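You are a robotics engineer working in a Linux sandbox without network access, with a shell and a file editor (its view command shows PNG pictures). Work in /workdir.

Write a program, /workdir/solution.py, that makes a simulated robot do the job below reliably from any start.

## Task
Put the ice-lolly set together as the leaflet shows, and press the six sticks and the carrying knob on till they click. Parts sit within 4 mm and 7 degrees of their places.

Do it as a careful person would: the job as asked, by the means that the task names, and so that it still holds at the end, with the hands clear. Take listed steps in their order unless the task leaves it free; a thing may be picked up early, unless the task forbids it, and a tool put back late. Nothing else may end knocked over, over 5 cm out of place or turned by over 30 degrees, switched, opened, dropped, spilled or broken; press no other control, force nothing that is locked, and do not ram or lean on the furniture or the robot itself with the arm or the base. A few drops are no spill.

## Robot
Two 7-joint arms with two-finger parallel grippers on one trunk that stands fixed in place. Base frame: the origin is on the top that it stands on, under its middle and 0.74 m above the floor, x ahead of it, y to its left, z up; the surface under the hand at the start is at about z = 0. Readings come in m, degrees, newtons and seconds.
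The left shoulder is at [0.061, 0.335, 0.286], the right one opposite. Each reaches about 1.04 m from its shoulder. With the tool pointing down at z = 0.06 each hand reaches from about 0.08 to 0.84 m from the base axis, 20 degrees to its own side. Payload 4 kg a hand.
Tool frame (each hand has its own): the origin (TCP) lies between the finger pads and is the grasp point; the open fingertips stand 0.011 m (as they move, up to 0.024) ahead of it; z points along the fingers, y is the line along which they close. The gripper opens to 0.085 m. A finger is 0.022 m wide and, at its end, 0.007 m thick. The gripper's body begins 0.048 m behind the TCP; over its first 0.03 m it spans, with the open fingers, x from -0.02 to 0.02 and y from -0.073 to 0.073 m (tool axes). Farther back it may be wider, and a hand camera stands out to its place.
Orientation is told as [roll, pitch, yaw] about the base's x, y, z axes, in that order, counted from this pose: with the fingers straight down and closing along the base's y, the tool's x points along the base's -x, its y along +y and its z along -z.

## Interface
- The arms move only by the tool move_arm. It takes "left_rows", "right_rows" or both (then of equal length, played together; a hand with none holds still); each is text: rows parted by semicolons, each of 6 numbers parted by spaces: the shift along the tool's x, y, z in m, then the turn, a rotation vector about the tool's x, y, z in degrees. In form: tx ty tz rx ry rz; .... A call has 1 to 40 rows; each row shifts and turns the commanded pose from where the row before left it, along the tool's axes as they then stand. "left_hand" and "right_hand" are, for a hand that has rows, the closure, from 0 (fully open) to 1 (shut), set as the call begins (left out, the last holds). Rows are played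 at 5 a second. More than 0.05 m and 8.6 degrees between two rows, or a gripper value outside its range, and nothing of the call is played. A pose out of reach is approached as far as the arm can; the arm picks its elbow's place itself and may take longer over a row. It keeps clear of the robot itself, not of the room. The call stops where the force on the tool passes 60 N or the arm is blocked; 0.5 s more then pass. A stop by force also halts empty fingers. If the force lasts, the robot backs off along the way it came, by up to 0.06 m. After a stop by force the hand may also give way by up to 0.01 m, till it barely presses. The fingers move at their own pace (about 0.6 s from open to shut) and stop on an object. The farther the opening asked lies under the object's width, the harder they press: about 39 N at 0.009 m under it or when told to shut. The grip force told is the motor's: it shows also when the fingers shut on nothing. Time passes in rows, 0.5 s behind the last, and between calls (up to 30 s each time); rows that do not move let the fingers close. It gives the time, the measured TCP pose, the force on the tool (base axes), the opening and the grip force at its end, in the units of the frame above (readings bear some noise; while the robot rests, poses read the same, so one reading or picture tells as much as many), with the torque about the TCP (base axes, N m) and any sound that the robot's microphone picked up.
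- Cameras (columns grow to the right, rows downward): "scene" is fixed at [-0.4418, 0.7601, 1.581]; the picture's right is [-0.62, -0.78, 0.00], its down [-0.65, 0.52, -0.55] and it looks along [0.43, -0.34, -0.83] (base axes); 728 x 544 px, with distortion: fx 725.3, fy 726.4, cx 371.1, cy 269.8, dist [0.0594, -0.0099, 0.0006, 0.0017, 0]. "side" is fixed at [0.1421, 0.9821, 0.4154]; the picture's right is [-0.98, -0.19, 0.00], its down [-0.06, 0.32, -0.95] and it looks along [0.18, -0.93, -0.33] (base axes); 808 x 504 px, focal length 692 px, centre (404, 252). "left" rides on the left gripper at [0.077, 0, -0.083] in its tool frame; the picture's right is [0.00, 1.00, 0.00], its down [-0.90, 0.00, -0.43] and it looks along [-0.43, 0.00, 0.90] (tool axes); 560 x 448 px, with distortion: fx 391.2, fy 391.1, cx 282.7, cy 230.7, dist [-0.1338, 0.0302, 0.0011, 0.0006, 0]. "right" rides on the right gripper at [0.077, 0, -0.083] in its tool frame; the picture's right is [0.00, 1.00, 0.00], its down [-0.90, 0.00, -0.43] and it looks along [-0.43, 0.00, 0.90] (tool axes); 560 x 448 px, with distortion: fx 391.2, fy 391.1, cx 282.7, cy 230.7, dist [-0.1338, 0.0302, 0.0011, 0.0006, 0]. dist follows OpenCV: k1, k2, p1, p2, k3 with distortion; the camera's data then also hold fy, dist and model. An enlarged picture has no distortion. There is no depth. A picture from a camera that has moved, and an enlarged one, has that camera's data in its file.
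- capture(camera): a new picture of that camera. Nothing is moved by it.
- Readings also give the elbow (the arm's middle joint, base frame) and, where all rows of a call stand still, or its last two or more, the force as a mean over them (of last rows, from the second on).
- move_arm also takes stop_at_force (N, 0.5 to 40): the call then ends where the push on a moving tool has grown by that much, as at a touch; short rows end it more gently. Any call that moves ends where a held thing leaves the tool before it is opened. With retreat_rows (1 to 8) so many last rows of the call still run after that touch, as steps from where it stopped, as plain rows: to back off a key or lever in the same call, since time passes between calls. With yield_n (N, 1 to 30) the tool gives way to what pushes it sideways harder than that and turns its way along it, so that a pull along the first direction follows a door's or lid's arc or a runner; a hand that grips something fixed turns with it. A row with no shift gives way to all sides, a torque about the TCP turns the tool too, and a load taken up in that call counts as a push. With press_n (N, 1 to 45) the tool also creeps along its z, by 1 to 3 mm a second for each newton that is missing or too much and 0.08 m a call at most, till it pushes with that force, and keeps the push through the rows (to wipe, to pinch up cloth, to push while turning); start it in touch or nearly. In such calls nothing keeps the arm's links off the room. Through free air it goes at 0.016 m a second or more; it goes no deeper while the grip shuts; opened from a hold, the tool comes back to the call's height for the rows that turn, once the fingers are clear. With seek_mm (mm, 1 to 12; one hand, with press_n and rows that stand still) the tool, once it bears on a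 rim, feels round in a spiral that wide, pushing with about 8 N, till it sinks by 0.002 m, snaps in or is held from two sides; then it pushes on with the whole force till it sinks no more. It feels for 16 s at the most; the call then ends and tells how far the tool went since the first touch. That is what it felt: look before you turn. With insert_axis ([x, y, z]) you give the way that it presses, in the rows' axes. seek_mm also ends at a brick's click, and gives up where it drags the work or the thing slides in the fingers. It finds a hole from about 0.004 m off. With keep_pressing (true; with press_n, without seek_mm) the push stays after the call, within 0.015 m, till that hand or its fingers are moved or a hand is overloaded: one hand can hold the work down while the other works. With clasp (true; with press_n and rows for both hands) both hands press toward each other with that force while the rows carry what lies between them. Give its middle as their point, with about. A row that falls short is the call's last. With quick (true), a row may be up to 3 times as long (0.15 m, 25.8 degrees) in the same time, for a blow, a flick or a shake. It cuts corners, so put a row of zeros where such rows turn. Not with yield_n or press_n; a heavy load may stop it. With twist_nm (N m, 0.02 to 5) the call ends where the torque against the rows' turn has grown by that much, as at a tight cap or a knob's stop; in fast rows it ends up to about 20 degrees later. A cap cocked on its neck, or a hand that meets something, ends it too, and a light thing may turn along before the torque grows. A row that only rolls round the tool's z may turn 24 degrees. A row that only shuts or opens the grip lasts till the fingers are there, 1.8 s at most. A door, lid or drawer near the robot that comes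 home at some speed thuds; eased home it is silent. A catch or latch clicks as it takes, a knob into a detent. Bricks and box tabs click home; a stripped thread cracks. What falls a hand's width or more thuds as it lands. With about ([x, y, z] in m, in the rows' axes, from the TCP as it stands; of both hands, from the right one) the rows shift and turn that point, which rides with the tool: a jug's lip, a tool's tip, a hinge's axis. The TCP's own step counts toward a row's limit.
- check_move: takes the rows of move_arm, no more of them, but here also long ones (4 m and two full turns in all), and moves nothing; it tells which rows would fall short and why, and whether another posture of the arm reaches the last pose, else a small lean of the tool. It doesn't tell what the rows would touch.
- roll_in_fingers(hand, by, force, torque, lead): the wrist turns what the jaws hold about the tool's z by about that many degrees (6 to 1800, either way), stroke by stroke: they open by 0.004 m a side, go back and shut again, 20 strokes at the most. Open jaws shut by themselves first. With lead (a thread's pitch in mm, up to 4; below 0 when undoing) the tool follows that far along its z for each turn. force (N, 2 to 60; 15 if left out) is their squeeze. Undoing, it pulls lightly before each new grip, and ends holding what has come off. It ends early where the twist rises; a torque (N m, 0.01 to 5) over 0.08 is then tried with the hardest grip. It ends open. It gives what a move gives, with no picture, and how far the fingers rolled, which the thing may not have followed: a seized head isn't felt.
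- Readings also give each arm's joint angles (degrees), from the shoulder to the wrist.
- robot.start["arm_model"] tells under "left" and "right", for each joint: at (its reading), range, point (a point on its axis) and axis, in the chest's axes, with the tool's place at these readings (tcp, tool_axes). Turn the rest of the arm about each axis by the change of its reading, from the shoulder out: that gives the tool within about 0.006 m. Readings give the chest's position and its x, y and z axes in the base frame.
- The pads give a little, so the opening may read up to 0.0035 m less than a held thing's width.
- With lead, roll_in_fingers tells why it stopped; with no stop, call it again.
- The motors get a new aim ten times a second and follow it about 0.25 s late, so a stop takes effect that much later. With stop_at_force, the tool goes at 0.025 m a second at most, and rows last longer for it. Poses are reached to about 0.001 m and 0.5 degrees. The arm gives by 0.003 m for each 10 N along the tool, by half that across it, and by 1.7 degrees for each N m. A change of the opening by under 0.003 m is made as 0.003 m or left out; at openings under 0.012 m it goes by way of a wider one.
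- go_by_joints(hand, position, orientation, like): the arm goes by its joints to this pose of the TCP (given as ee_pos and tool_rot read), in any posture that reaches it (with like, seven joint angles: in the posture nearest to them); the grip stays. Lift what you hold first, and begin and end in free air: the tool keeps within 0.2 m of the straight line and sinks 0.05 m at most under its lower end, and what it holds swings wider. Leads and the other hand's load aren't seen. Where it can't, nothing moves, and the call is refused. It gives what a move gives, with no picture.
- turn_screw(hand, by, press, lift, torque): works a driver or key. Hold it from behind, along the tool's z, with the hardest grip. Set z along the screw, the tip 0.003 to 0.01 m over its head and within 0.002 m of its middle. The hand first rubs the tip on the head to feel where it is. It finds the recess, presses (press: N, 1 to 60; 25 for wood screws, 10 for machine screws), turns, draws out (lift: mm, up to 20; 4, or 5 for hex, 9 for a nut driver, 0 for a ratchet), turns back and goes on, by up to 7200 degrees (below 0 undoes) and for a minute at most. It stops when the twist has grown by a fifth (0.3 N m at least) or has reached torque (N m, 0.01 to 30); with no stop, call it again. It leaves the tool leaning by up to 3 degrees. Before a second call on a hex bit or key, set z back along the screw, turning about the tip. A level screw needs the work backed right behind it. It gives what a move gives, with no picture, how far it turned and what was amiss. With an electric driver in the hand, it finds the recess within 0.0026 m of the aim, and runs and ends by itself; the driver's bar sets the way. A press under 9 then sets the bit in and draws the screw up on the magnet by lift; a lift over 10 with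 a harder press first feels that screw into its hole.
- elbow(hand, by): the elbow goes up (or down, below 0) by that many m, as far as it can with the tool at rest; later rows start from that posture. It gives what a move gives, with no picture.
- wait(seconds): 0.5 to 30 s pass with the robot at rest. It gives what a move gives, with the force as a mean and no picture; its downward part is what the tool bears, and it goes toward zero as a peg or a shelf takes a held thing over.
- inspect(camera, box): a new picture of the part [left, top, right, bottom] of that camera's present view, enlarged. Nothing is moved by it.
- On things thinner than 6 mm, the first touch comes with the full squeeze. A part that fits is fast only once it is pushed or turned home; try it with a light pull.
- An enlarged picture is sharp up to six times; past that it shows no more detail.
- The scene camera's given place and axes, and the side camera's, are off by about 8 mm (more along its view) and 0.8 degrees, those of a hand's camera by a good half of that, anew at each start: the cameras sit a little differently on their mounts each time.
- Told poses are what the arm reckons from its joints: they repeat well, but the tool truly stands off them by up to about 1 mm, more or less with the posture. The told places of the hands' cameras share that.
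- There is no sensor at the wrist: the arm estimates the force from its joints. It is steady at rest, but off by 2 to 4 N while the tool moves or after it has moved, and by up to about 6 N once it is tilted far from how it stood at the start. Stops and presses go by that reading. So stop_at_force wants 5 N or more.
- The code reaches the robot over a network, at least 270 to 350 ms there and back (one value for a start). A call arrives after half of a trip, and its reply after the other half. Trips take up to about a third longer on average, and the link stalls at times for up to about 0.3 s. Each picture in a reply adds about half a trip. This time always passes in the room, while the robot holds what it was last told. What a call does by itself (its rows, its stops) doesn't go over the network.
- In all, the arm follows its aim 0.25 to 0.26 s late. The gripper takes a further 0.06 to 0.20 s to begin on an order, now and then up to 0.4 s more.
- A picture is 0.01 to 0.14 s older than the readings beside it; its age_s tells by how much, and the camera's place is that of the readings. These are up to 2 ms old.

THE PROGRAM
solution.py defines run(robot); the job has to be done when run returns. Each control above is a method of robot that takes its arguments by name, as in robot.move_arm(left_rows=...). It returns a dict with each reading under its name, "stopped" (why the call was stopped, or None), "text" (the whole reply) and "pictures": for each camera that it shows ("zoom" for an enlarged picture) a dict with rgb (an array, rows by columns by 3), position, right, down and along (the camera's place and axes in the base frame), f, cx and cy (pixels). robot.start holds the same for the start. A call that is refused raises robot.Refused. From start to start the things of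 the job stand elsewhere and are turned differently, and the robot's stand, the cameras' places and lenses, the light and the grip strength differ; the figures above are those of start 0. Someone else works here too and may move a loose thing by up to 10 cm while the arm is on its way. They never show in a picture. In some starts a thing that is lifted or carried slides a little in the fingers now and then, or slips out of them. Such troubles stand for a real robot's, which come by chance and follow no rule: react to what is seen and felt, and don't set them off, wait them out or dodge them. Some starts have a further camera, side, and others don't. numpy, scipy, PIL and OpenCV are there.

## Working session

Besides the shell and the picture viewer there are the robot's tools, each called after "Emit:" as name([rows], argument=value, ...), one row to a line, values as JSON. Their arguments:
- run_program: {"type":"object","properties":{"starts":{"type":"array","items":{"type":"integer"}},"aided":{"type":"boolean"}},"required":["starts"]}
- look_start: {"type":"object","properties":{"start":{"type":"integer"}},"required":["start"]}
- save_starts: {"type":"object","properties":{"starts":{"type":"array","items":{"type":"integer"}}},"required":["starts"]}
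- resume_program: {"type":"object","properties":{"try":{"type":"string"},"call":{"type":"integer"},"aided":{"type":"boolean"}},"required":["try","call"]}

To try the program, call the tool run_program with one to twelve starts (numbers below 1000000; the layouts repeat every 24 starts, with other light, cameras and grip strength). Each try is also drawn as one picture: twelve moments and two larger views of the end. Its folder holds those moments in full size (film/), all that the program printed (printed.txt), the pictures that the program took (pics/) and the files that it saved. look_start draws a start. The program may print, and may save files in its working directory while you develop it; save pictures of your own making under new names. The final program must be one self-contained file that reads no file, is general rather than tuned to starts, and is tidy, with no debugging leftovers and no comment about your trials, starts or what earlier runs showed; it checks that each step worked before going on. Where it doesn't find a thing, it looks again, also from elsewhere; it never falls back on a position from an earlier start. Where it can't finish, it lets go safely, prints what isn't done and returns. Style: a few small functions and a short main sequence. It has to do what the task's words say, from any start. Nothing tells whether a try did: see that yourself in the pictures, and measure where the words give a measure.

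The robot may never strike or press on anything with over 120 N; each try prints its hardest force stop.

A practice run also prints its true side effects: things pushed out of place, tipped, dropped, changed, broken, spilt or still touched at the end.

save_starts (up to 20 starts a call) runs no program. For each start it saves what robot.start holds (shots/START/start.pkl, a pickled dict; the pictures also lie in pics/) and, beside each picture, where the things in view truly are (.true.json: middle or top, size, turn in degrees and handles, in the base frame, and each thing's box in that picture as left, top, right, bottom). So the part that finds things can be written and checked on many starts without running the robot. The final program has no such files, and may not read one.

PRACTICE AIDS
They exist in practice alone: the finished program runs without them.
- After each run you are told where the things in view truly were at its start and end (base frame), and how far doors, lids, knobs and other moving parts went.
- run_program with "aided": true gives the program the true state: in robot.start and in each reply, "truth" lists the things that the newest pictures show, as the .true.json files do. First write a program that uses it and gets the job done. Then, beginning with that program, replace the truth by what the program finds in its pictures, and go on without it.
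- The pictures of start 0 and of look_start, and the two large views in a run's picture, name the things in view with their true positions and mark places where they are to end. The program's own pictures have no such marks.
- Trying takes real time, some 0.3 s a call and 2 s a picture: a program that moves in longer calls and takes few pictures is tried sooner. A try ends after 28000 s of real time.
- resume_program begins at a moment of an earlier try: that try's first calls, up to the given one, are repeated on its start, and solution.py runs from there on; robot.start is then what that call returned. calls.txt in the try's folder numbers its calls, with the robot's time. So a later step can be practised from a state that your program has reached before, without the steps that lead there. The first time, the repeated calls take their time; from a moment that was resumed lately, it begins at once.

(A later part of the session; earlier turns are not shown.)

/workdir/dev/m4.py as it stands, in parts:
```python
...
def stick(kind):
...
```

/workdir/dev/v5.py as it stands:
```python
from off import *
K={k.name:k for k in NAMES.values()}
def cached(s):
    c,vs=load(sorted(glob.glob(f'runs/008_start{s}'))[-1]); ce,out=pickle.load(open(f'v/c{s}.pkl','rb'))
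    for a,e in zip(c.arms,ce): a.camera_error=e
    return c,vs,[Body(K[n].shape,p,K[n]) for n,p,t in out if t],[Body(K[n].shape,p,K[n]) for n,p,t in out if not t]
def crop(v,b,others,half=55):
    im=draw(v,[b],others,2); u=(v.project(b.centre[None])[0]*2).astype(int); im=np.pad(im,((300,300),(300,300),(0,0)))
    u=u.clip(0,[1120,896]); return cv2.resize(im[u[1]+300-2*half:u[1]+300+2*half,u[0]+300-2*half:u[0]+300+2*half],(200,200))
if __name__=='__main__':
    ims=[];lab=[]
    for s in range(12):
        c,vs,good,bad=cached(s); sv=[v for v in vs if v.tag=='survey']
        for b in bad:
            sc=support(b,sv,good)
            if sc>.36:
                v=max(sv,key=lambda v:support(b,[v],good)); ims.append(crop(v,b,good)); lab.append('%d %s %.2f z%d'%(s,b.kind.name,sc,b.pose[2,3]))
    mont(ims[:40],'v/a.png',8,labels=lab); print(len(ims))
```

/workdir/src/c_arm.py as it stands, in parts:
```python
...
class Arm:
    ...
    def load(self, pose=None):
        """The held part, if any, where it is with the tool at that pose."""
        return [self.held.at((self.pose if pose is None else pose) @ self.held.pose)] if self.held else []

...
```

```bash
cd /workdir; dev/L 15 40 985 1290 230
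```

```text
445   986  . go_by_joints L 1  255.9 22.3 241.2 w9.2 F 1.0 -1.3 -0.1 
446   987  .  L 1  255.0 22.6 217.1 w9.2 F 0.7 -0.6 2.3 
447   990  . go_by_joints R 1  288.7 -238.5 246.1 w52.8 F 0.3 -0.4 -0.5 
448   992  . go_by_joints R 1  273.2 -105.9 288.3 w52.8 F 0.2 -0.5 1.7 
449   994  .  R 1 _hand=0.42 273.2 -106.0 288.1 w49.6 F -0.2 -0.4 2.0 
451   994 refit green stick v450 sup 0.47 d 0.5 0.2 -1.3 0.4 0.4 1.2 at 249.4 -9.3 224.3 44.0 42.7 -21.5
451   994 check_hold 0.4s -19.4 0.7 26.2 -115.2 -1.5 -90.0
452   997  .  R 2 _hand=0.72 261.7 -63.9 259.9 w23.6 F 0.4 1.4 1.3 
453   999  .  R 1 force=9 255.7 -35.3 241.6 w23.6 F 1.7 -0.5 2.0 
454  1000  .  R 1 _hand=0.99 255.7 -35.5 241.8 w10.0 F 2.0 -0.5 2.3 
455  1002  .  L 1 _hand=0.68 254.6 22.2 216.8 w27.6 F 1.5 -0.8 1.0 
456  1003  .  L 3  295.0 78.3 232.4 w27.6 F 1.6 -0.6 0.9 
457  1007  . go_by_joints L 1  331.8 268.4 211.6 w27.6 F 2.0 -1.3 1.8 
458  1010  . go_by_joints L 1  330.2 510.4 269.8 w27.6 F 0.7 -0.3 -1.1 
459  1011  .  L 1  330.1 509.6 270.6 w27.6 F 2.3 -0.4 0.5 
460  1014  . go_by_joints R 1  234.4 -37.1 224.2 w10.0 F 1.0 -1.5 0.0 
461  1017  . go_by_joints R 1  326.6 6.1 271.9 w10.0 F 0.4 -0.1 -0.7 
462  1019  .  R 3  326.2 7.0 205.7 w10.0 F 2.3 0.8 -1.0 
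463  1019 refit green stick v463 sup 0.32 d 0.1 -0.0 2.0 -0.3 -1.9 -0.0 at 326.6 7.4 174.8 -0.4 -2.0 89.7
463  1019 check_hold 0.2s 0.1 0.3 31.0 0.2 -1.5 180.0
463  1019 refit rack v463 sup 0.53 d -0.3 -0.4 0.1 -0.0 -0.0 -0.2 at 286.2 72.7 84.7 0.0 0.0 -90.0
463  1019 target 0.1s 0.0 0.3 -0.0 -0.0 -0.0 -0.1
464  1021  .  R 1  326.4 7.3 203.9 w10.0 F 2.0 0.4 -1.0 
465  1024  .  R 2 force=9 326.2 7.5 138.7 w10.0 F -0.1 -0.6 -0.3 heard: snap
466  1026  .  R 1 _hand=0.79 326.0 7.3 137.6 w17.5 F 0.9 -0.5 -1.8 
467  1027  .  R 2  325.9 6.7 172.8 w17.5 F -0.8 -0.4 -0.9 
468  1029  .  R 2 _hand=0.38 327.1 8.0 223.7 w52.8 F 3.3 -0.5 0.5 
469  1029 refit rack v469 sup 0.58 d 0.1 -0.1 0.1 0.0 -0.0 0.1 at 286.1 72.6 84.8 0.0 0.0 -90.0
469  1029 refit green stick v469 sup 0.41 d -0.1 -0.0 -0.0 0.3 -0.6 0.3 at 326.1 6.8 106.8 0.3 -0.6 -89.7
469  1029 plan_picking 0.9s ('21', 'white stick', '325.2 -200.9 61.9 -0.0 0.0 90.1', 'right', 9.4, 23.4, '325.2 -200.9 94.4 0.0 -0.0 -89.9')
470  1033  . go_by_joints R 1  324.5 -201.0 179.5 w52.8 F 0.9 -0.7 -1.5 
471  1034  .  R 1 _hand=0.43 326.1 -200.3 179.1 w48.8 F 0.3 -1.0 -1.6 
472  1034 refit white stick v472 sup 0.50 d 0.4 -0.2 0.6 -0.3 0.2 -0.1 at 325.4 -200.5 62.5 -0.3 0.3 90.1
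473  1036  .  R 2 _hand=0.72 324.6 -201.1 129.6 w23.6 F 1.8 -0.3 -0.4 
474  1039  .  R 1 force=9 325.5 -200.5 95.9 w23.6 F 1.2 -1.1 1.1 
475  1040  .  R 1 _hand=0.99 325.5 -200.5 95.6 w10.0 F 1.2 -1.2 1.1 
476  1042  .  R 5  325.0 -200.2 171.3 w10.0 F 1.8 1.5 0.0 
477  1044  .  R 4  325.6 -200.0 271.5 w10.0 F 0.2 -1.4 0.2 
478  1047  . go_by_joints R 1  245.9 73.0 271.4 w10.0 F -0.5 -1.0 -0.9 
479  1048  .  R 3  246.8 72.4 206.6 w10.0 F 0.4 -0.6 1.7 
480  1048 refit white stick v480 sup 0.38 d -3.2 -0.1 0.8 0.0 18.1 -0.4 at 246.7 69.4 174.3 -0.2 17.9 89.5
480  1048 check_hold 0.2s -3.1 -0.3 32.2 -0.1 18.0 -179.6
480  1048 refit rack v480 sup 0.31 d -0.5 -0.0 0.0 0.0 0.0 -0.0 at 286.1 73.1 84.8 0.0 0.0 -90.0
480  1048 target 0.2s -0.2 0.8 -0.0 -0.0 -0.0 -0.1
481  1050  .  R 3  247.1 66.5 204.1 w10.0 F -0.1 -0.5 1.6 
482  1050 refit white stick v482 sup 0.39 d 1.8 -0.2 1.8 -0.2 -2.4 -0.1 at 247.2 75.4 174.3 -0.3 -2.5 89.6
482  1050 check_hold 0.2s -0.8 -0.0 31.1 0.1 15.7 -179.5
482  1050 refit rack v482 sup 0.54 d 0.2 0.3 0.1 0.0 0.0 0.0 at 286.4 72.9 84.9 0.0 0.0 -90.0
482  1050 target 0.2s -0.2 0.2 -0.0 -0.0 -0.0 -0.3
483  1052  .  R 1  246.5 64.9 202.7 w10.0 F -0.1 0.4 1.0 
484  1052 refit white stick v484 sup 0.35 d 0.2 -0.4 0.7 -0.0 0.2 -0.6 at 246.6 72.6 173.2 0.4 0.4 89.4
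484  1052 check_hold 0.2s -0.5 0.4 30.4 0.3 15.8 -178.9
484  1052 refit rack v484 sup 0.52 d -0.1 0.0 0.1 0.0 0.0 0.0 at 286.4 73.0 84.9 0.0 0.0 -89.9
484  1052 target 0.1s -0.4 0.4 -0.0 -0.0 -0.0 -0.5
485  1054  .  R 1  246.2 65.4 203.0 w10.0 F 0.0 -0.4 1.2 
486  1056  .  R 2 force=9 246.9 65.4 189.9 w10.0 F -0.7 -2.3 1.1 stopped in row 1 (right hand): the force on the tool changed by as much as was asked; the commanded pose now lies on the row's line, as far along as the tool got
487  1058  .  R 2 force=9 247.1 65.8 190.1 w10.0 F -1.4 -2.4 -0.1 stopped in row 1 (right hand): the force on the tool changed by as much as was asked; the commanded pose now lies on the row's line, as far along as the tool got
488  1059  .  R 1  245.3 65.0 193.2 w10.0 F -0.2 -2.4 0.0 
489  1060  .  R 2 force=9 244.2 65.7 189.5 w10.0 F 0.2 -2.5 0.7 stopped in row 1 (right hand): the force on the tool changed by as much as was asked; the commanded pose now lies on the row's line, as far along as the tool got
490  1061  .  R 1  248.3 65.5 192.7 w10.0 F -0.1 -1.0 -0.7 
491  1063  .  R 2 force=9 248.1 65.7 190.1 w10.0 F -0.7 -0.7 -0.1 stopped in row 1 (right hand): the force on the tool changed by as much as was asked; the commanded pose now lies on the row's line, as far along as the tool got
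492  1064  .  R 1  247.1 67.1 193.2 w10.0 F -0.6 -0.2 -0.7 
493  1065  .  R 2 force=9 247.0 67.8 190.4 w10.0 F -0.5 -0.6 1.5 stopped in row 1 (right hand): the force on the tool changed by as much as was asked; the commanded pose now lies on the row's line, as far along as the tool got
494  1066  .  R 1  246.8 63.1 193.7 w10.0 F 0.0 0.2 -0.4 
495  1070  .  R 2 force=9 246.8 62.8 145.5 w10.0 F -0.4 -1.8 0.8 stopped in row 2 (right hand): the force on the tool changed by as much as was asked; the commanded pose now lies on the row's line, as far along as the tool got
496  1071  .  R 2  245.8 65.2 202.9 w10.0 F 0.1 1.0 0.2 
496  1071 PRINT the white stick did not go home in its seat
497  1072  . wait R 1 conds=0.5 245.8 65.1 203.0 w10.0 F -0.2 0.8 0.5 
498  1074  . go_by_joints R 1  245.9 65.2 202.6 w10.0 F -0.3 1.8 0.8 
499  1075  .  R 1  246.1 65.3 202.2 w10.0 F -0.8 1.9 1.0 
500  1075 refit white stick v500 sup 0.37 d -0.2 0.3 -0.2 -0.4 -0.3 0.6 at 245.9 72.8 172.6 -0.2 0.1 90.9
500  1075 check_hold 0.5s -0.7 0.1 30.5 0.6 15.6 -179.5
500  1075 refit rack v500 sup 0.51 d -0.7 -0.0 0.1 0.0 0.0 -0.3 at 286.4 73.7 85.0 0.0 0.0 -90.2
500  1075 target 0.4s 0.1 0.5 0.0 -0.0 0.0 -0.4
501  1077  .  R 1  247.2 66.4 202.1 w10.0 F -1.4 1.4 1.4 
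502  1079  .  R 2 force=9 247.5 66.7 189.9 w10.0 F -1.0 -0.6 3.0 stopped in row 1 (right hand): the force on the tool changed by as much as was asked; the commanded pose now lies on the row's line, as far along as the tool got
503  1080  .  R 2 force=9 247.2 65.9 189.8 w10.0 F -0.4 -0.8 1.5 stopped in row 1 (right hand): the force on the tool changed by as much as was asked; the commanded pose now lies on the row's line, as far along as the tool got
504  1081  .  R 1  245.5 66.8 192.9 w10.0 F 0.4 0.2 0.0 
505  1084  .  R 2 force=9 245.2 65.8 145.2 w10.0 F 0.7 0.0 0.9 stopped in row 2 (right hand): the force on the tool changed by as much as was asked; the commanded pose now lies on the row's line, as far along as the tool got
506  1085  .  R 1  248.9 66.7 147.9 w10.0 F -0.5 -0.3 0.9 
507  1087  .  R 1 force=9 248.4 66.4 145.5 w10.0 F -1.2 -0.5 0.7 stopped in row 1 (right hand): the force on the tool changed by as much as was asked; the commanded pose now lies on the row's line, as far along as the tool got
508  1088  .  R 1  247.4 68.0 148.6 w10.0 F -1.6 -2.1 0.0 
509  1089  .  R 1 force=9 247.8 67.7 146.1 w10.0 F -1.5 -0.5 -0.1 stopped in row 1 (right hand): the force on the tool changed by as much as was asked; the commanded pose now lies on the row's line, as far along as the tool got
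510  1090  .  R 1  246.6 65.1 149.0 w10.0 F -1.4 0.0 -0.9 
511  1092  .  R 1 force=9 247.1 65.8 145.2 w10.0 F -0.4 -1.2 0.6 stopped in row 1 (right hand): the force on the tool changed by as much as was asked; the commanded pose now lies on the row's line, as far along as the tool got
512  1093  .  R 2  247.0 65.5 202.3 w10.0 F -1.2 -0.1 -0.2 
512  1093 PRINT the white stick did not go home in its seat
513  1094  . wait R 1 conds=0.5 246.9 65.3 201.6 w10.0 F -1.3 -0.1 0.1 
514  1096  . go_by_joints R 1  246.3 65.9 202.4 w10.0 F -0.8 -0.2 0.5 
515  1097  .  R 1  247.1 66.7 202.5 w10.0 F -0.5 -0.8 0.8 
516  1097 refit white stick v516 sup 0.36 d 1.6 -0.0 0.3 -0.0 -13.1 -0.2 at 247.0 75.7 173.1 -0.1 -12.9 89.6
516  1097 check_hold 0.9s 0.9 0.1 30.7 0.6 2.5 -179.4
516  1097 refit rack v516 sup 0.54 d -2.6 -0.3 0.1 0.0 0.0 -0.5 at 286.1 76.4 85.1 0.0 0.0 -90.8
516  1097 target 0.8s -0.3 0.4 -0.0 -0.0 -0.0 -0.4
517  1099  .  R 2  246.2 75.2 204.5 w10.0 F 0.7 1.2 0.1 
518  1099 refit white stick v518 sup 0.38 d -0.8 0.0 -1.6 0.1 -0.2 -0.0 at 246.0 76.9 172.2 0.1 -0.5 89.0
518  1099 check_hold 0.8s 0.1 0.1 32.3 0.5 2.3 -179.4
518  1099 refit rack v518 sup 0.30 d -0.0 -0.2 0.0 0.0 -0.0 -0.0 at 285.9 76.4 85.1 0.0 0.0 -90.8
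518  1099 target 0.6s 0.1 0.5 0.0 -0.0 0.0 -0.1
519  1101  .  R 1  246.5 75.6 205.0 w10.0 F 1.6 1.6 -0.4 
520  1105  .  R 2 force=9 246.9 76.3 141.6 w10.0 F 2.2 0.4 5.2 heard: snap
521  1107  .  R 1 _hand=0.79 246.9 76.3 141.6 w17.5 F 2.5 1.1 1.3 
522  1108  .  R 2  247.2 75.0 174.9 w17.5 F 0.7 0.2 -0.3 
523  1109  .  R 2 _hand=0.38 247.2 74.2 225.5 w52.8 F -0.8 0.1 -0.3 
524  1109 refit rack v524 sup 0.42 d 0.0 0.2 0.0 0.0 -0.0 0.0 at 286.1 76.4 85.1 0.0 0.0 -90.7
524  1109 refit white stick v524 sup 0.40 d -0.7 1.0 0.0 -0.0 1.2 0.7 at 247.0 77.5 107.1 -0.0 1.2 -90.1
524  1109 plan_picking 1.9s ('33', 'white stick', '243.7 -325.4 13.4 103.2 2.1 42.7', 'left', 9, 23, '227.3 -306.5 35.5 2.2 11.8 133.1')
525  1114  . go_by_joints R 1  391.9 -180.1 255.5 w52.8 F 1.0 1.1 -0.1 
526  1117  . go_by_joints R 1  329.3 -410.1 270.1 w52.8 F -0.5 -0.3 0.2 
527  1118  .  R 1  330.6 -409.8 269.7 w52.8 F 0.0 -0.7 0.3 
527  1118 route 1s ['330.0 509.7 270.4', '440.0 150.0 217.6', '217.8 -291.7 139.3']
528  1121  . go_by_joints L 1  432.6 358.3 245.7 w27.6 F 0.8 1.2 0.1 
529  1123  . go_by_joints L 1  439.9 149.6 217.7 w27.6 F 1.7 1.8 1.2 
530  1126  . go_by_joints L 1  401.0 -85.7 188.4 w27.6 F 0.0 0.8 0.4 
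531  1128  . go_by_joints L 1  217.8 -291.7 139.0 w27.6 F 0.9 1.6 0.7 
532  1130  .  L 1 _hand=0.43 217.9 -291.9 119.1 w47.5 F 0.7 2.0 1.2 
533  1130 refit white stick v533 sup 0.62 d 1.3 -1.1 -1.3 0.3 -0.1 0.1 at 243.6 -323.4 12.5 103.5 2.1 42.6
534  1132  .  L 2 _hand=0.72 223.7 -298.7 69.1 w23.6 F 0.8 0.7 2.3 
535  1134  .  L 1 force=9 227.8 -304.1 34.9 w23.6 F 0.8 0.6 1.9 
536  1135  .  L 1 _hand=0.99 227.7 -304.0 34.7 w8.9 F 0.7 0.5 1.8 
537  1137  .  L 5  227.6 -304.2 109.5 w8.9 F 1.4 0.4 -0.4 
537  1137 plan_handover 0.1s ('325.8 21.8 216.4 72.0 44.3 132.0', 9.4)
537  1137 route 2s ['227.6 -304.2 256.1', '270.0 0.0 256.1', '325.8 21.8 262.2']
538  1140  .  L 5  227.7 -304.3 256.4 w8.9 F 0.3 -0.7 1.1 
539  1143  . go_by_joints L 1  276.2 -160.8 273.2 w8.9 F 1.0 -0.8 1.1 
540  1145  . go_by_joints L 1  270.2 0.2 256.2 w8.9 F 0.7 -1.2 0.9 
541  1148  . go_by_joints L 1  241.9 44.6 203.7 w8.9 F 0.6 0.3 2.0 
542  1151  . go_by_joints L 1  241.3 32.5 215.1 w8.9 F 1.1 1.5 -0.1 
543  1154  . go_by_joints L 1  325.8 22.1 262.2 w8.9 F 1.1 -1.5 0.2 
544  1155  .  L 2  325.8 21.8 215.8 w8.9 F 1.2 -1.6 2.0 
545  1158  . go_by_joints R 1  326.9 -241.5 251.0 w52.8 F -0.9 -1.6 1.3 
546  1160  . go_by_joints R 1  342.2 -106.2 287.8 w52.8 F -0.3 1.4 0.8 
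547  1161  .  R 1 _hand=0.42 342.4 -106.4 288.7 w49.6 F 0.0 1.6 0.9 
549  1161 refit white stick v548 sup 0.49 d 0.2 1.3 -1.1 -0.6 -0.1 -0.1 at 320.5 -8.5 224.7 41.7 43.0 -23.8
549  1161 check_hold 0.5s 19.7 0.5 25.1 -114.5 0.1 90.1
550  1164  .  R 2 _hand=0.72 334.5 -65.1 260.9 w23.6 F 1.8 -0.1 0.9 
551  1167  .  R 1 force=9 328.9 -37.8 243.3 w23.6 F 1.5 -2.0 1.6 
552  1168  .  R 1 _hand=0.99 328.7 -37.6 243.2 w10.0 F 1.4 -1.7 1.7 
553  1169  .  L 1 _hand=0.68 325.7 21.8 216.0 w27.6 F 1.3 -1.8 2.6 
554  1171  .  L 3  364.8 77.6 231.8 w27.6 F 1.6 -2.0 -0.6 
555  1174  . go_by_joints L 1  370.7 278.4 220.5 w27.6 F 1.0 -0.7 0.7 
556  1177  . go_by_joints L 1  329.8 510.6 270.0 w27.6 F 1.0 -0.6 1.1 
557  1178  .  L 1  330.6 509.2 270.0 w27.6 F 1.2 -0.5 0.8 
558  1179  .  R 1  329.1 -38.2 270.3 w10.0 F -0.2 1.2 0.4 
559  1182  . go_by_joints R 1  266.3 28.4 257.2 w10.0 F 0.0 -2.6 1.7 
560  1185  . go_by_joints R 1  246.7 142.5 307.0 w10.0 F -0.1 -0.7 0.6 
561  1186  .  R 4  246.7 143.4 206.1 w10.0 F -0.1 1.1 0.3 
562  1186 refit white stick v562 sup 0.41 d -3.6 -0.2 1.6 -0.1 18.2 -0.1 at 247.2 139.8 174.6 -0.1 18.0 89.3
562  1186 check_hold 0.2s -3.8 0.5 31.5 0.1 18.4 -179.9
562  1186 refit rack v562 sup 0.57 d 0.2 0.0 0.0 0.0 -0.0 -0.1 at 286.1 76.2 85.1 0.0 0.0 -90.8
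562  1186 target 0.2s -0.2 -0.3 -0.0 0.0 -0.0 0.0
563  1189  .  R 3  246.4 137.2 205.0 w10.0 F 0.7 -0.1 1.4 
564  1189 refit white stick v564 sup 0.34 d 1.4 0.7 -4.0 0.7 -0.2 0.2 at 246.4 144.7 169.9 0.4 0.1 89.3
564  1189 check_hold 0.3s -3.7 -0.2 35.7 -0.6 18.2 180.0
564  1189 refit rack v564 sup 0.50 d 0.2 0.4 0.0 0.0 0.0 0.1 at 286.5 76.0 85.2 0.0 0.0 -90.7
564  1189 target 0.2s -0.4 0.0 -0.0 -0.0 -0.0 -0.0
565  1191  .  R 1  247.2 134.3 207.6 w10.0 F 0.8 -0.9 1.2 
566  1191 refit white stick v566 sup 0.36 d -0.5 0.1 4.9 0.3 0.2 -0.1 at 247.3 141.4 177.5 0.4 0.0 89.3
566  1191 check_hold 0.2s -2.7 -0.2 30.8 -0.8 18.4 -180.0
566  1191 refit rack v566 sup 0.52 d -0.3 -0.1 0.0 0.0 0.0 -0.0 at 286.4 76.3 85.2 0.0 0.0 -90.7
566  1191 target 0.2s -0.5 -0.1 -0.0 0.0 -0.0 0.1
567  1193  .  R 1  247.2 137.0 203.3 w10.0 F 1.1 -1.0 -0.3 
568  1195  .  R 2 force=9 246.8 136.7 190.1 w10.0 F -1.5 -0.4 1.4 stopped in row 1 (right hand): the force on the tool changed by as much as was asked; the commanded pose now lies on the row's line, as far along as the tool got
569  1196  .  R 2 force=9 246.5 137.4 190.3 w10.0 F -1.5 -1.5 1.3 stopped in row 1 (right hand): the force on the tool changed by as much as was asked; the commanded pose now lies on the row's line, as far along as the tool got
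570  1197  .  R 1  245.3 135.1 193.8 w10.0 F -0.2 -1.7 0.6 
571  1199  .  R 2 force=9 245.0 136.5 190.4 w10.0 F -0.9 -1.5 0.5 stopped in row 1 (right hand): the force on the tool changed by as much as was asked; the commanded pose now lies on the row's line, as far along as the tool got
572  1200  .  R 1  248.6 135.4 193.0 w10.0 F -1.1 -1.6 -1.1 
573  1202  .  R 2 force=9 248.7 136.1 190.0 w10.0 F -0.8 -0.3 -0.9 stopped in row 1 (right hand): the force on the tool changed by as much as was asked; the commanded pose now lies on the row's line, as far along as the tool got
574  1203  .  R 1  246.8 137.8 192.2 w10.0 F -0.4 -0.2 -1.8 
575  1204  .  R 2 force=9 246.9 138.1 190.5 w10.0 F -0.5 -0.7 -1.6 stopped in row 1 (right hand): the force on the tool changed by as much as was asked; the commanded pose now lies on the row's line, as far along as the tool got
576  1205  .  R 1  246.3 133.3 194.0 w10.0 F -0.5 -0.1 -1.6 
577  1207  .  R 2 force=9 246.8 134.2 189.1 w10.0 F 0.3 -0.6 -0.5 stopped in row 1 (right hand): the force on the tool changed by as much as was asked; the commanded pose now lies on the row's line, as far along as the tool got
578  1208  .  R 1  246.7 136.2 203.5 w10.0 F -0.4 -1.4 0.9 
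578  1208 PRINT the white stick did not go home in its seat
579  1209  . wait R 1 conds=0.5 247.2 136.7 203.6 w10.0 F -0.6 -1.2 0.8 
580  1210  . go_by_joints R 1  246.9 136.0 203.6 w10.0 F -0.9 -1.3 1.1 
581  1212  .  R 1  247.0 135.2 203.4 w10.0 F -0.6 -0.9 0.4 
582  1212 refit white stick v582 sup 0.37 d -0.5 0.3 -1.1 0.0 2.0 0.4 at 247.0 142.0 172.2 0.1 1.7 89.8
582  1212 check_hold 0.2s -3.6 -0.5 31.7 -1.0 20.4 179.5
582  1212 refit rack v582 sup 0.50 d 0.3 -0.0 0.0 0.0 0.0 -0.0 at 286.3 76.0 85.2 0.0 0.0 -90.7
582  1212 target 0.1s -0.5 0.1 -0.0 -0.0 -0.0 -0.1
583  1214  .  R 1  246.4 135.5 204.2 w10.0 F -0.4 -0.6 0.3 
584  1215  .  R 2 force=9 247.2 135.8 189.7 w10.0 F -0.7 0.5 2.2 stopped in row 1 (right hand): the force on the tool changed by as much as was asked; the commanded pose now lies on the row's line, as far along as the tool got
585  1217  .  R 2 force=9 247.2 136.6 190.1 w10.0 F -0.4 0.6 2.0 stopped in row 1 (right hand): the force on the tool changed by as much as was asked; the commanded pose now lies on the row's line, as far along as the tool got
586  1218  .  R 1  245.5 134.3 192.9 w10.0 F -0.9 0.9 1.0 
587  1219  .  R 2 force=9 245.4 134.6 189.0 w10.0 F 0.3 0.1 1.6 stopped in row 1 (right hand): the force on the tool changed by as much as was asked; the commanded pose now lies on the row's line, as far along as the tool got
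588  1220  .  R 1  248.9 135.2 192.8 w10.0 F -0.7 1.5 0.1 
589  1222  .  R 2 force=9 248.6 135.4 189.7 w10.0 F -1.1 1.5 0.8 stopped in row 1 (right hand): the force on the tool changed by as much as was asked; the commanded pose now lies on the row's line, as far along as the tool got
590  1223  .  R 1  247.5 136.8 192.4 w10.0 F -0.4 1.1 0.5 
591  1224  .  R 2 force=9 247.4 136.9 190.0 w10.0 F -0.5 0.5 0.6 stopped in row 1 (right hand): the force on the tool changed by as much as was asked; the commanded pose now lies on the row's line, as far along as the tool got
592  1225  .  R 1  247.2 133.2 193.5 w10.0 F -0.7 1.3 -0.7 
593  1227  .  R 2 force=9 246.9 134.9 189.2 w10.0 F -1.1 1.1 1.9 stopped in row 1 (right hand): the force on the tool changed by as much as was asked; the commanded pose now lies on the row's line, as far along as the tool got
594  1228  .  R 1  246.3 134.1 203.8 w10.0 F -1.1 -0.4 0.4 
594  1228 PRINT the white stick did not go home in its seat
595  1229  . wait R 1 conds=0.5 246.7 134.4 204.3 w10.0 F -1.1 -0.5 0.5 
596  1231  . go_by_joints R 1  246.7 134.9 204.2 w10.0 F -0.4 -0.5 0.8 
597  1232  .  R 1  246.9 135.0 203.8 w10.0 F -0.5 -0.2 0.6 
598  1232 refit white stick v598 sup 0.34 d 0.1 -0.2 4.2 0.1 -0.8 -0.2 at 247.2 142.8 177.0 0.3 -0.8 88.7
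598  1232 check_hold 0.2s -2.0 -0.2 27.8 -1.0 19.6 179.7
598  1232 refit rack v598 sup 0.49 d -0.3 0.1 0.0 0.0 0.0 -0.0 at 286.5 76.3 85.2 0.0 0.0 -90.8
598  1232 target 0.1s -0.4 0.0 -0.0 0.0 -0.0 0.0
599  1234  .  R 1  247.7 136.0 200.6 w10.0 F -0.5 -0.2 1.5 
600  1234 refit white stick v600 sup 0.33 d -0.2 -0.2 -0.7 -0.0 0.2 0.0 at 248.3 143.1 173.0 -0.3 0.4 89.3
600  1234 check_hold 0.2s -2.5 -0.1 28.4 -1.0 19.8 179.7
600  1234 refit rack v600 sup 0.49 d 0.0 0.1 0.0 0.0 0.0 -0.0 at 286.5 76.3 85.2 0.0 0.0 -90.8
600  1234 target 0.1s -0.3 0.3 -0.0 -0.0 -0.0 -0.3
601  1236  .  R 1  247.0 134.7 200.2 w10.0 F 0.1 0.3 1.5 
602  1238  .  R 2 force=9 246.5 135.8 189.7 w10.0 F -0.4 -1.0 1.1 stopped in row 1 (right hand): the force on the tool changed by as much as was asked; the commanded pose now lies on the row's line, as far along as the tool got
603  1239  .  R 2 force=9 247.6 136.2 189.9 w10.0 F 0.8 -1.0 0.6 stopped in row 1 (right hand): the force on the tool changed by as much as was asked; the commanded pose now lies on the row's line, as far along as the tool got
604  1240  .  R 1  244.8 134.9 193.1 w10.0 F 0.1 0.7 -0.1 
605  1242  .  R 2 force=9 244.4 135.6 189.5 w10.0 F 0.4 1.6 0.0 stopped in row 1 (right hand): the force on the tool changed by as much as was asked; the commanded pose now lies on the row's line, as far along as the tool got
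606  1243  .  R 1  249.3 135.1 192.5 w10.0 F -0.2 1.6 -0.5 
607  1244  .  R 2 force=9 249.3 136.6 190.1 w10.0 F 0.0 2.3 -1.2 stopped in row 1 (right hand): the force on the tool changed by as much as was asked; the commanded pose now lies on the row's line, as far along as the tool got
608  1245  .  R 1  246.9 136.9 193.3 w10.0 F -0.1 2.0 -1.6 
609  1247  .  R 2 force=9 246.7 137.5 190.3 w10.0 F 0.9 -0.5 0.6 stopped in row 1 (right hand): the force on the tool changed by as much as was asked; the commanded pose now lies on the row's line, as far along as the tool got
610  1248  .  R 1  248.1 133.7 193.1 w10.0 F 0.6 0.9 -0.5 
611  1250  .  R 2 force=9 247.5 133.0 188.6 w10.0 F 0.0 -1.9 1.0 stopped in row 1 (right hand): the force on the tool changed by as much as was asked; the commanded pose now lies on the row's line, as far along as the tool got
612  1251  .  R 1  247.2 135.2 200.7 w10.0 F -0.1 -1.2 0.5 
612  1251 PRINT the white stick did not go home in its seat
613  1252  . wait R 1 conds=0.5 247.3 135.1 200.3 w10.0 F 0.0 -1.5 0.7 
613  1252 plan_putting_down 0.3s 525.1 -304.5 81.6 0.9 19.8 135.0
614  1254  .  R 3  246.2 134.7 266.7 w10.0 F -1.5 0.6 -1.5 
615  1257  . go_by_joints R 1  388.7 22.3 258.3 w10.0 F -0.4 0.7 0.9 
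616  1260  . go_by_joints R 1  484.1 -129.1 257.5 w10.0 F -1.4 -0.8 0.1 
617  1262  . go_by_joints R 1  525.3 -305.1 266.7 w10.0 F 0.4 0.5 -1.0 
618  1264  .  R 6  524.3 -303.5 115.7 w10.0 F 0.4 -0.7 0.3 
619  1267  .  R 1 force=9 524.9 -305.0 83.7 w10.0 F 0.5 1.0 1.2 stopped in row 1 (right hand): the force on the tool changed by as much as was asked; the commanded pose now lies on the row's line, as far along as the tool got
620  1268  .  R 1 _hand=0.71 525.0 -305.0 83.6 w24.8 F 0.8 1.3 0.3 
621  1270  .  R 3  509.3 -287.2 149.1 w24.8 F 0.7 -0.4 0.3 
621  1270 plan_picking 0.4s ('13', 'white stick', '530.0 -310.0 54.0 0.0 0.0 -45.0', 'right', 9.4, 23.4, '530.0 -310.0 86.5 0.0 0.0 135.0')
622  1273  . go_by_joints R 1  529.9 -309.8 171.5 w24.8 F 0.6 0.2 -0.6 
623  1274  .  R 1 _hand=0.43 530.7 -310.1 171.4 w48.8 F -0.2 0.6 -0.6 
624  1274 refit white stick v624 sup 0.04 NONE at 530.0 -310.0 54.0 0.0 0.0 -45.0
624  1274 PRINT the white stick is not where it was
625  1277  . wait R 1 conds=0.5 530.6 -310.0 171.4 w48.8 F -0.2 0.3 -0.5 
626  1280  . go_by_joints R 1  437.8 -376.7 234.7 w48.8 F 1.3 -0.9 0.3 
627  1282  . go_by_joints R 1  329.9 -409.9 270.2 w48.8 F 1.3 1.0 -1.1 
628  1283  .  R 1  330.3 -409.8 270.0 w48.8 F 0.7 1.2 -1.5 
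629  1286  . go_by_joints R 1  473.2 -329.8 278.6 w48.8 F 1.3 0.5 -0.2 
630  1287  .  R 1 _hand=0 472.4 -330.2 279.2 w85.2 F 1.5 0.8 -0.6 
632  1290  . go_by_joints R 1  318.2 -349.9 264.4 w85.2 F 1.7 1.2 0.4 
```

```bash
cd /workdir; python3 - <<'E'
import cv2,pickle,numpy as np
ims=[]
for n in (480,518,562,463):
    import glob
    f=glob.glob('runs/015_start40/o%03d_*stick.jpg'%n)[0]
    o=cv2.imread(f); r=pickle.load(open('runs/015_start40/v%03d.pkl'%n,'rb'))['pic']['rgb'][...,::-1]
    c=lambda im: cv2.resize(im[120:400,170:400],None,fx=2,fy=2,interpolation=cv2.INTER_CUBIC)
    ims.append(np.vstack([c(o),c(r)]))
cv2.imwrite('v/a.png',np.hstack(ims))
E
```

```text
(no output)
```

View /workdir/v/a.png

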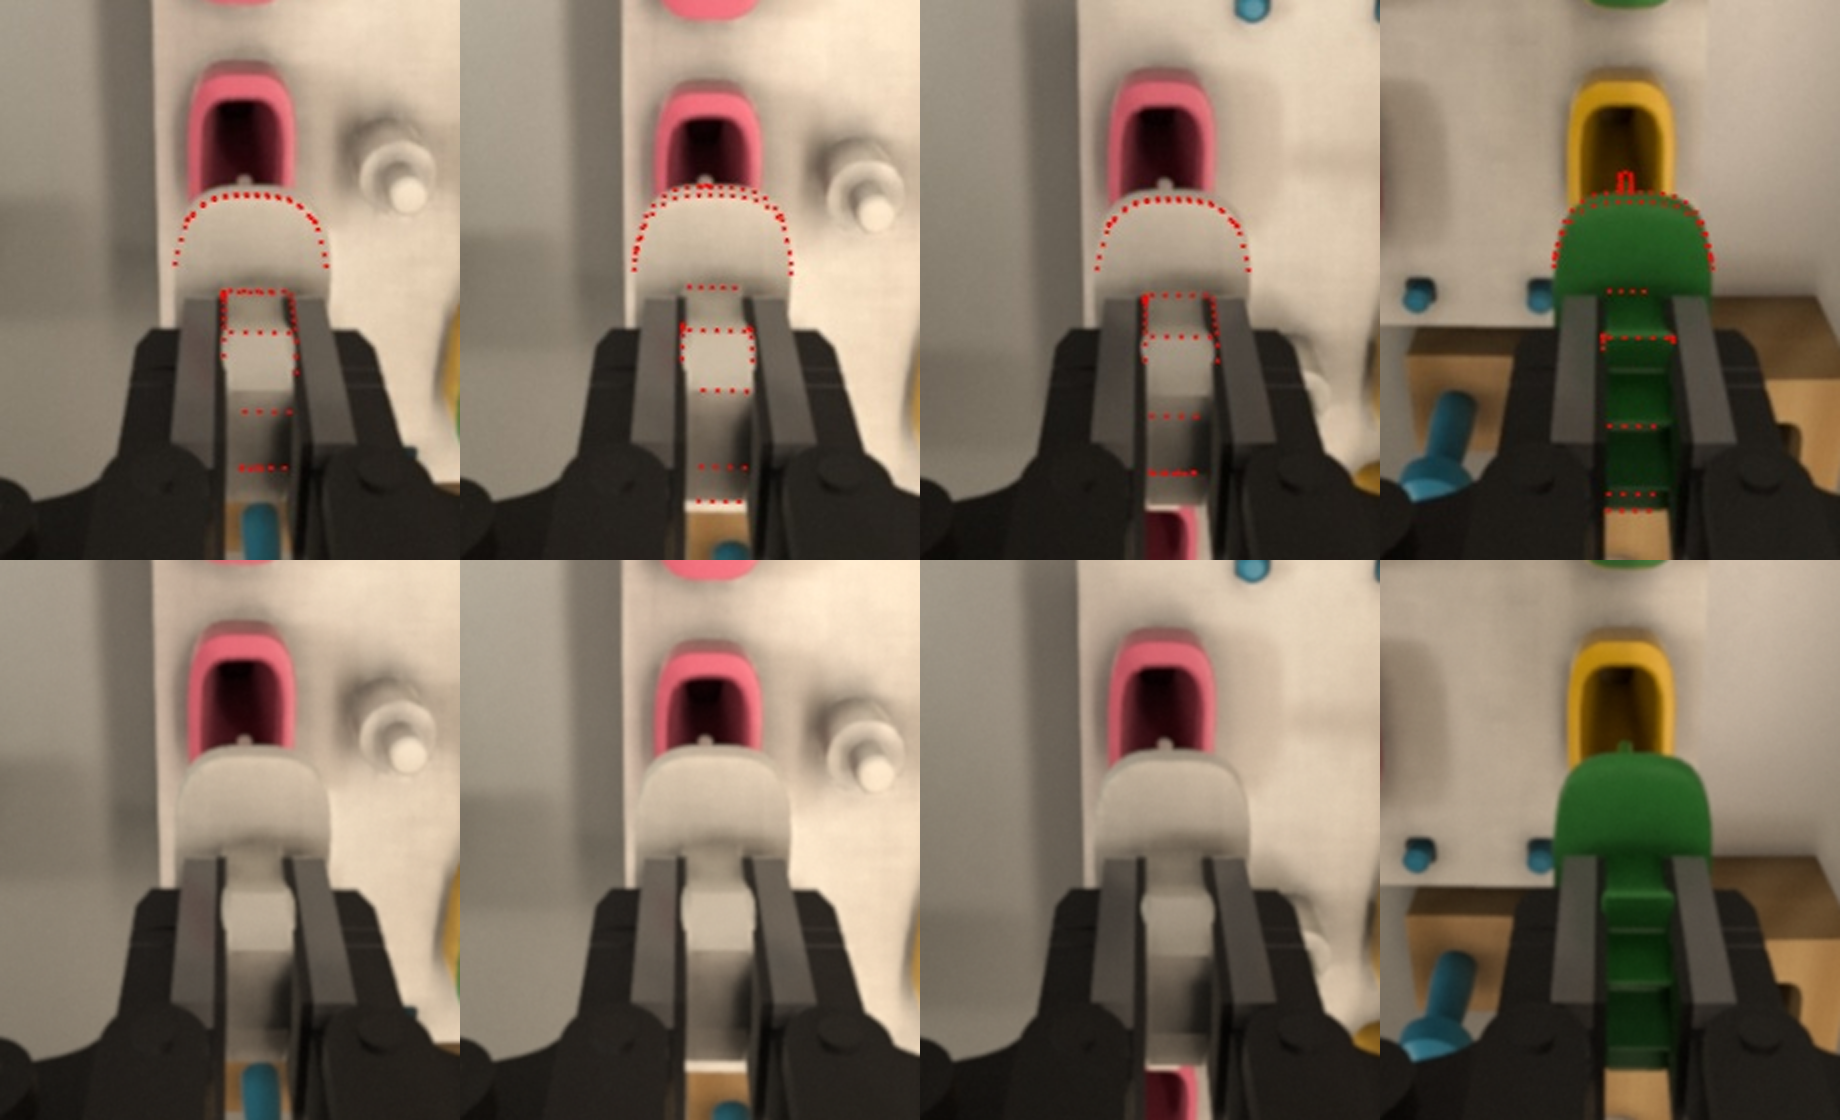

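```bash
cd /workdir; cat dev/f1.py; for r in 011 014 015; do grep -h -B1 check_hold runs/${r}_start*/log.txt | grep refit | awk '{k=$4" "$5; for(i=1;i<=NF;i++) if($i=="d"){ if ($(i+5)^2>25 || $(i+1)^2>9|| $(i+3)^2>9) n[k]++ }; t[k]++} END{for(k in t) if (t[k]>3) print k, n[k]+0, t[k]}'; echo; done
```

```text
from v5 import *
import resource,ast
class R_: pass
def scene(run,s,ns=None):
    d='runs/%03d_start%d/'%(run,s)
    ns=ns or ast.literal_eval(open(d+'printed.txt').read().strip().splitlines()[-1].split(' ',1)[1])
    E=[pickle.load(open(d+'v%03d.pkl'%n,'rb')) for n in ns]; R_.start=E[0]['reply']; c=Cell(R_); vs=[]; T={}
    for a,e in zip(c.arms,E[0]['cam']): a.camera_error=e
    for e in E:
        c.reply=e['reply']; vs.append(View(e['pic'],c.arms[e['side']=='left']))
        for t in e.get('truth') or []:
            if t['name'] in NAMES: T[(t['name'],tuple(np.round(t['centre'],2)))]=t
    B=[Body(K[n].shape,p,K[n]) for n,p in E[0]['things']]
    c.stand=B[0]; i=[j for j,b in enumerate(B) if b.kind is LEAFLET][0]
    c.built=[b.at(inv(c.stand.pose)@b.pose) for b in B[1:i]]; c.fixtures=B[i:i+3]; c.loose=B[i+3:]
    c.fixtures+=[Body(Shape([box((-120,120),(-62,62),(-18,-2))],4),p) for p in E[0]['fix'][3:]]
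    c.surveys=1
    return c,vs,list(T.values())
if __name__=='__main__':
  ims=[];lab=[]
  for s in map(int,sys.argv[3:]):
    c,vs,T=scene(int(sys.argv[1]),s); old=list(c.loose); t=time.process_time(); c.take_stock(vs); out=[]
    near=lambda b:min([(norm(np.array(t['centre'])*1000-b.centre),t['tilt']) for t in T if NAMES[t['name']] is b.kind]+[(999,0)])
    for b in c.loose:
        e,tilt=near(b)
        if e>4 or not any(alike(b.pose,o.pose,8,10) for o in old):
            o=c.things(b); out.append('%s%s e%.0f s%.2f m%.2f t%.0f/%.0f'%('**'*int(e>5),b.kind.name[:7],e,support(b,vs,o),merit(b,vs,o),np.degrees(np.arccos(b.pose[2,2])),tilt))
    for t_ in T:
        k=NAMES[t_['name']]; p=np.array(t_['centre'])*1000
        if k in PART_COUNTS and not any(b.kind is k and norm(b.centre-p)<5 for b in c.loose+c.assembly()):
            out.append('MISSED %s %s t%s'%(k.name,p.round(),t_['tilt'])); b=Body(k.shape,frame(*p)@frame(*-k.shape.centre),k)
            for v in sorted(vs,key=lambda v:norm(v.project(p[None])[0]-(280,180)))[:3]:
                im=draw(v,[x for x in c.loose if x.kind is k],c.things(),2); u=(v.project(p[None])[0]*2).astype(int).clip(0,[1120,896]); im=np.pad(im,((300,300),(300,300),(0,0)))
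                ims.append(cv2.resize(im[u[1]+180:u[1]+420,u[0]+180:u[0]+420],(180,180))); lab.append('%d %s'%(s,k.name))
    print(s,'%.0fs %dMB'%(time.process_time()-t,resource.getrusage(0).ru_maxrss//1024),'; '.join(out),flush=True)
  if ims: mont(ims[:24],'v/%s.png'%sys.argv[2],6,labels=lab)
white stick 3 52
pink mould 3 45
green stick 0 62
rack v49 0 5
yellow mould 5 48

white stick 0 5
pink mould 7 35
green stick 2 26
yellow mould 9 59

white stick 7 45
pink mould 0 22
green stick 0 38
yellow mould 0 22
```

```bash
cd /workdir; cat dev/v5.py | head -40; for r in 011 014 015; do grep -B1 check_hold runs/${r}_start*/log.txt | grep refit | awk '{for(i=1;i<=NF;i++) if($i=="d"){ if ($(i+5)^2>25 || $(i+1)^2>9|| $(i+3)^2>9) print }}' | sed 's/runs.//; s/.log.txt-//; s/ at .*//' ; done
```

```text
from off import *
K={k.name:k for k in NAMES.values()}
def cached(s):
    c,vs=load(sorted(glob.glob(f'runs/008_start{s}'))[-1]); ce,out=pickle.load(open(f'v/c{s}.pkl','rb'))
    for a,e in zip(c.arms,ce): a.camera_error=e
    return c,vs,[Body(K[n].shape,p,K[n]) for n,p,t in out if t],[Body(K[n].shape,p,K[n]) for n,p,t in out if not t]
def crop(v,b,others,half=55):
    im=draw(v,[b],others,2); u=(v.project(b.centre[None])[0]*2).astype(int); im=np.pad(im,((300,300),(300,300),(0,0)))
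    u=u.clip(0,[1120,896]); return cv2.resize(im[u[1]+300-2*half:u[1]+300+2*half,u[0]+300-2*half:u[0]+300+2*half],(200,200))
if __name__=='__main__':
    ims=[];lab=[]
    for s in range(12):
        c,vs,good,bad=cached(s); sv=[v for v in vs if v.tag=='survey']
        for b in bad:
            sc=support(b,sv,good)
            if sc>.36:
                v=max(sv,key=lambda v:support(b,[v],good)); ims.append(crop(v,b,good)); lab.append('%d %s %.2f z%d'%(s,b.kind.name,sc,b.pose[2,3]))
    mont(ims[:40],'v/a.png',8,labels=lab); print(len(ims))
011_start13261   559 refit white stick v260 sup 0.27 d -0.9 0.9 -3.5 0.3 0.1 -0.0
011_start14310   658 refit white stick v309 sup 0.47 d 0.2 1.9 -3.3 -0.0 -2.0 1.2
011_start15 93   208 refit yellow mould v93 sup 0.51 d -1.3 0.5 -3.1 -0.1 0.7 0.1
011_start15109   237 refit pink mould v109 sup 0.57 d -0.4 2.3 -3.2 1.2 0.2 0.5
011_start15142   297 refit pink mould v142 sup 0.63 d -0.5 1.0 -5.2 0.6 0.4 0.0
011_start19299   673 refit white stick v299 sup 0.34 d -1.3 0.0 -0.9 0.1 5.4 -0.1
011_start21187   401 refit pink mould v187 sup 0.65 d 1.5 -1.2 -4.5 -0.3 -1.1 0.2
011_start22 50   125 refit rack v50 sup 0.73 d -0.8 -0.1 -4.6 0.6 0.1 -0.1
011_start22 83   179 refit yellow mould v83 sup 0.56 d -0.7 -0.9 -3.4 -0.5 1.0 0.1
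011_start23 66   153 refit yellow mould v66 sup 0.62 d 1.0 -9.6 4.0 -5.4 -0.7 -0.3
011_start23 68   155 refit yellow mould v68 sup 0.31 d -0.8 11.0 -3.4 5.9 0.6 0.1
011_start23 84   174 refit yellow mould v84 sup 0.55 d 1.0 -8.0 3.9 -4.0 -0.7 -0.1
014_start25172   381 refit yellow mould v172 sup 0.49 d -0.0 -0.4 -5.4 0.4 -0.9 -0.1
014_start25261   579 refit yellow mould v261 sup 0.51 d -4.7 0.2 -2.7 -0.0 4.0 0.1
014_start25281   613 refit pink mould v281 sup 0.61 d -0.9 0.0 -3.6 0.4 -0.0 0.2
014_start26369   788 refit yellow mould v369 sup 0.34 d 4.4 -1.1 0.7 -0.4 -2.8 -0.2
014_start26425   911 refit yellow mould v425 sup 0.36 d 4.5 -0.6 4.4 0.1 -4.3 0.1
014_start26450   957 refit yellow mould v450 sup 0.51 d 26.9 -0.1 2.7 0.0 -19.2 0.0
014_start26685  1493 refit yellow mould v684 sup 0.30 d -4.8 -0.7 -0.0 -0.9 3.6 0.0
014_start28383   793 refit pink mould v383 sup 0.52 d -29.7 -0.2 5.9 0.0 21.3 -0.1
014_start28385   795 refit pink mould v385 sup 0.47 d -6.5 0.7 -0.5 0.1 3.1 0.7
014_start28595  1304 refit pink mould v595 sup 0.43 d 23.0 -0.1 5.4 -0.1 -17.1 -0.7
014_start28597  1306 refit pink mould v597 sup 0.56 d -0.5 0.4 5.5 -0.0 0.8 0.1
014_start30399   840 refit pink mould v399 sup 0.34 d 5.6 -1.6 -1.1 -1.2 -0.0 -0.7
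014_start30401   843 refit pink mould v401 sup 0.38 d -16.3 -2.0 0.2 -1.2 10.2 0.2
014_start32169   373 refit yellow mould v169 sup 0.48 d 4.1 0.1 -1.6 -0.2 -3.4 -0.0
014_start33328   722 refit green stick v328 sup 0.34 d 0.2 -0.3 3.1 0.2 0.4 -0.7
014_start33552  1187 refit green stick v552 sup 0.42 d -1.5 0.7 0.3 1.0 9.7 0.1
014_start34164   350 refit yellow mould v164 sup 0.55 d 1.4 5.8 -3.2 4.1 -1.2 0.5
014_start34192   401 refit yellow mould v192 sup 0.50 d 0.3 -0.8 -5.6 -0.5 -0.4 0.1
015_start40480  1048 refit white stick v480 sup 0.38 d -3.2 -0.1 0.8 0.0 18.1 -0.4
015_start40516  1097 refit white stick v516 sup 0.36 d 1.6 -0.0 0.3 -0.0 -13.1 -0.2
015_start40562  1186 refit white stick v562 sup 0.41 d -3.6 -0.2 1.6 -0.1 18.2 -0.1
015_start40564  1189 refit white stick v564 sup 0.34 d 1.4 0.7 -4.0 0.7 -0.2 0.2
015_start40566  1191 refit white stick v566 sup 0.36 d -0.5 0.1 4.9 0.3 0.2 -0.1
015_start40598  1232 refit white stick v598 sup 0.34 d 0.1 -0.2 4.2 0.1 -0.8 -0.2
015_start40753  1624 refit white stick v753 sup 0.34 d 0.4 0.0 3.7 -0.2 2.8 -0.2
015_start41 87   196 refit rack v87 sup 0.70 d -0.7 -1.5 -5.9 0.6 0.1 -1.0
```

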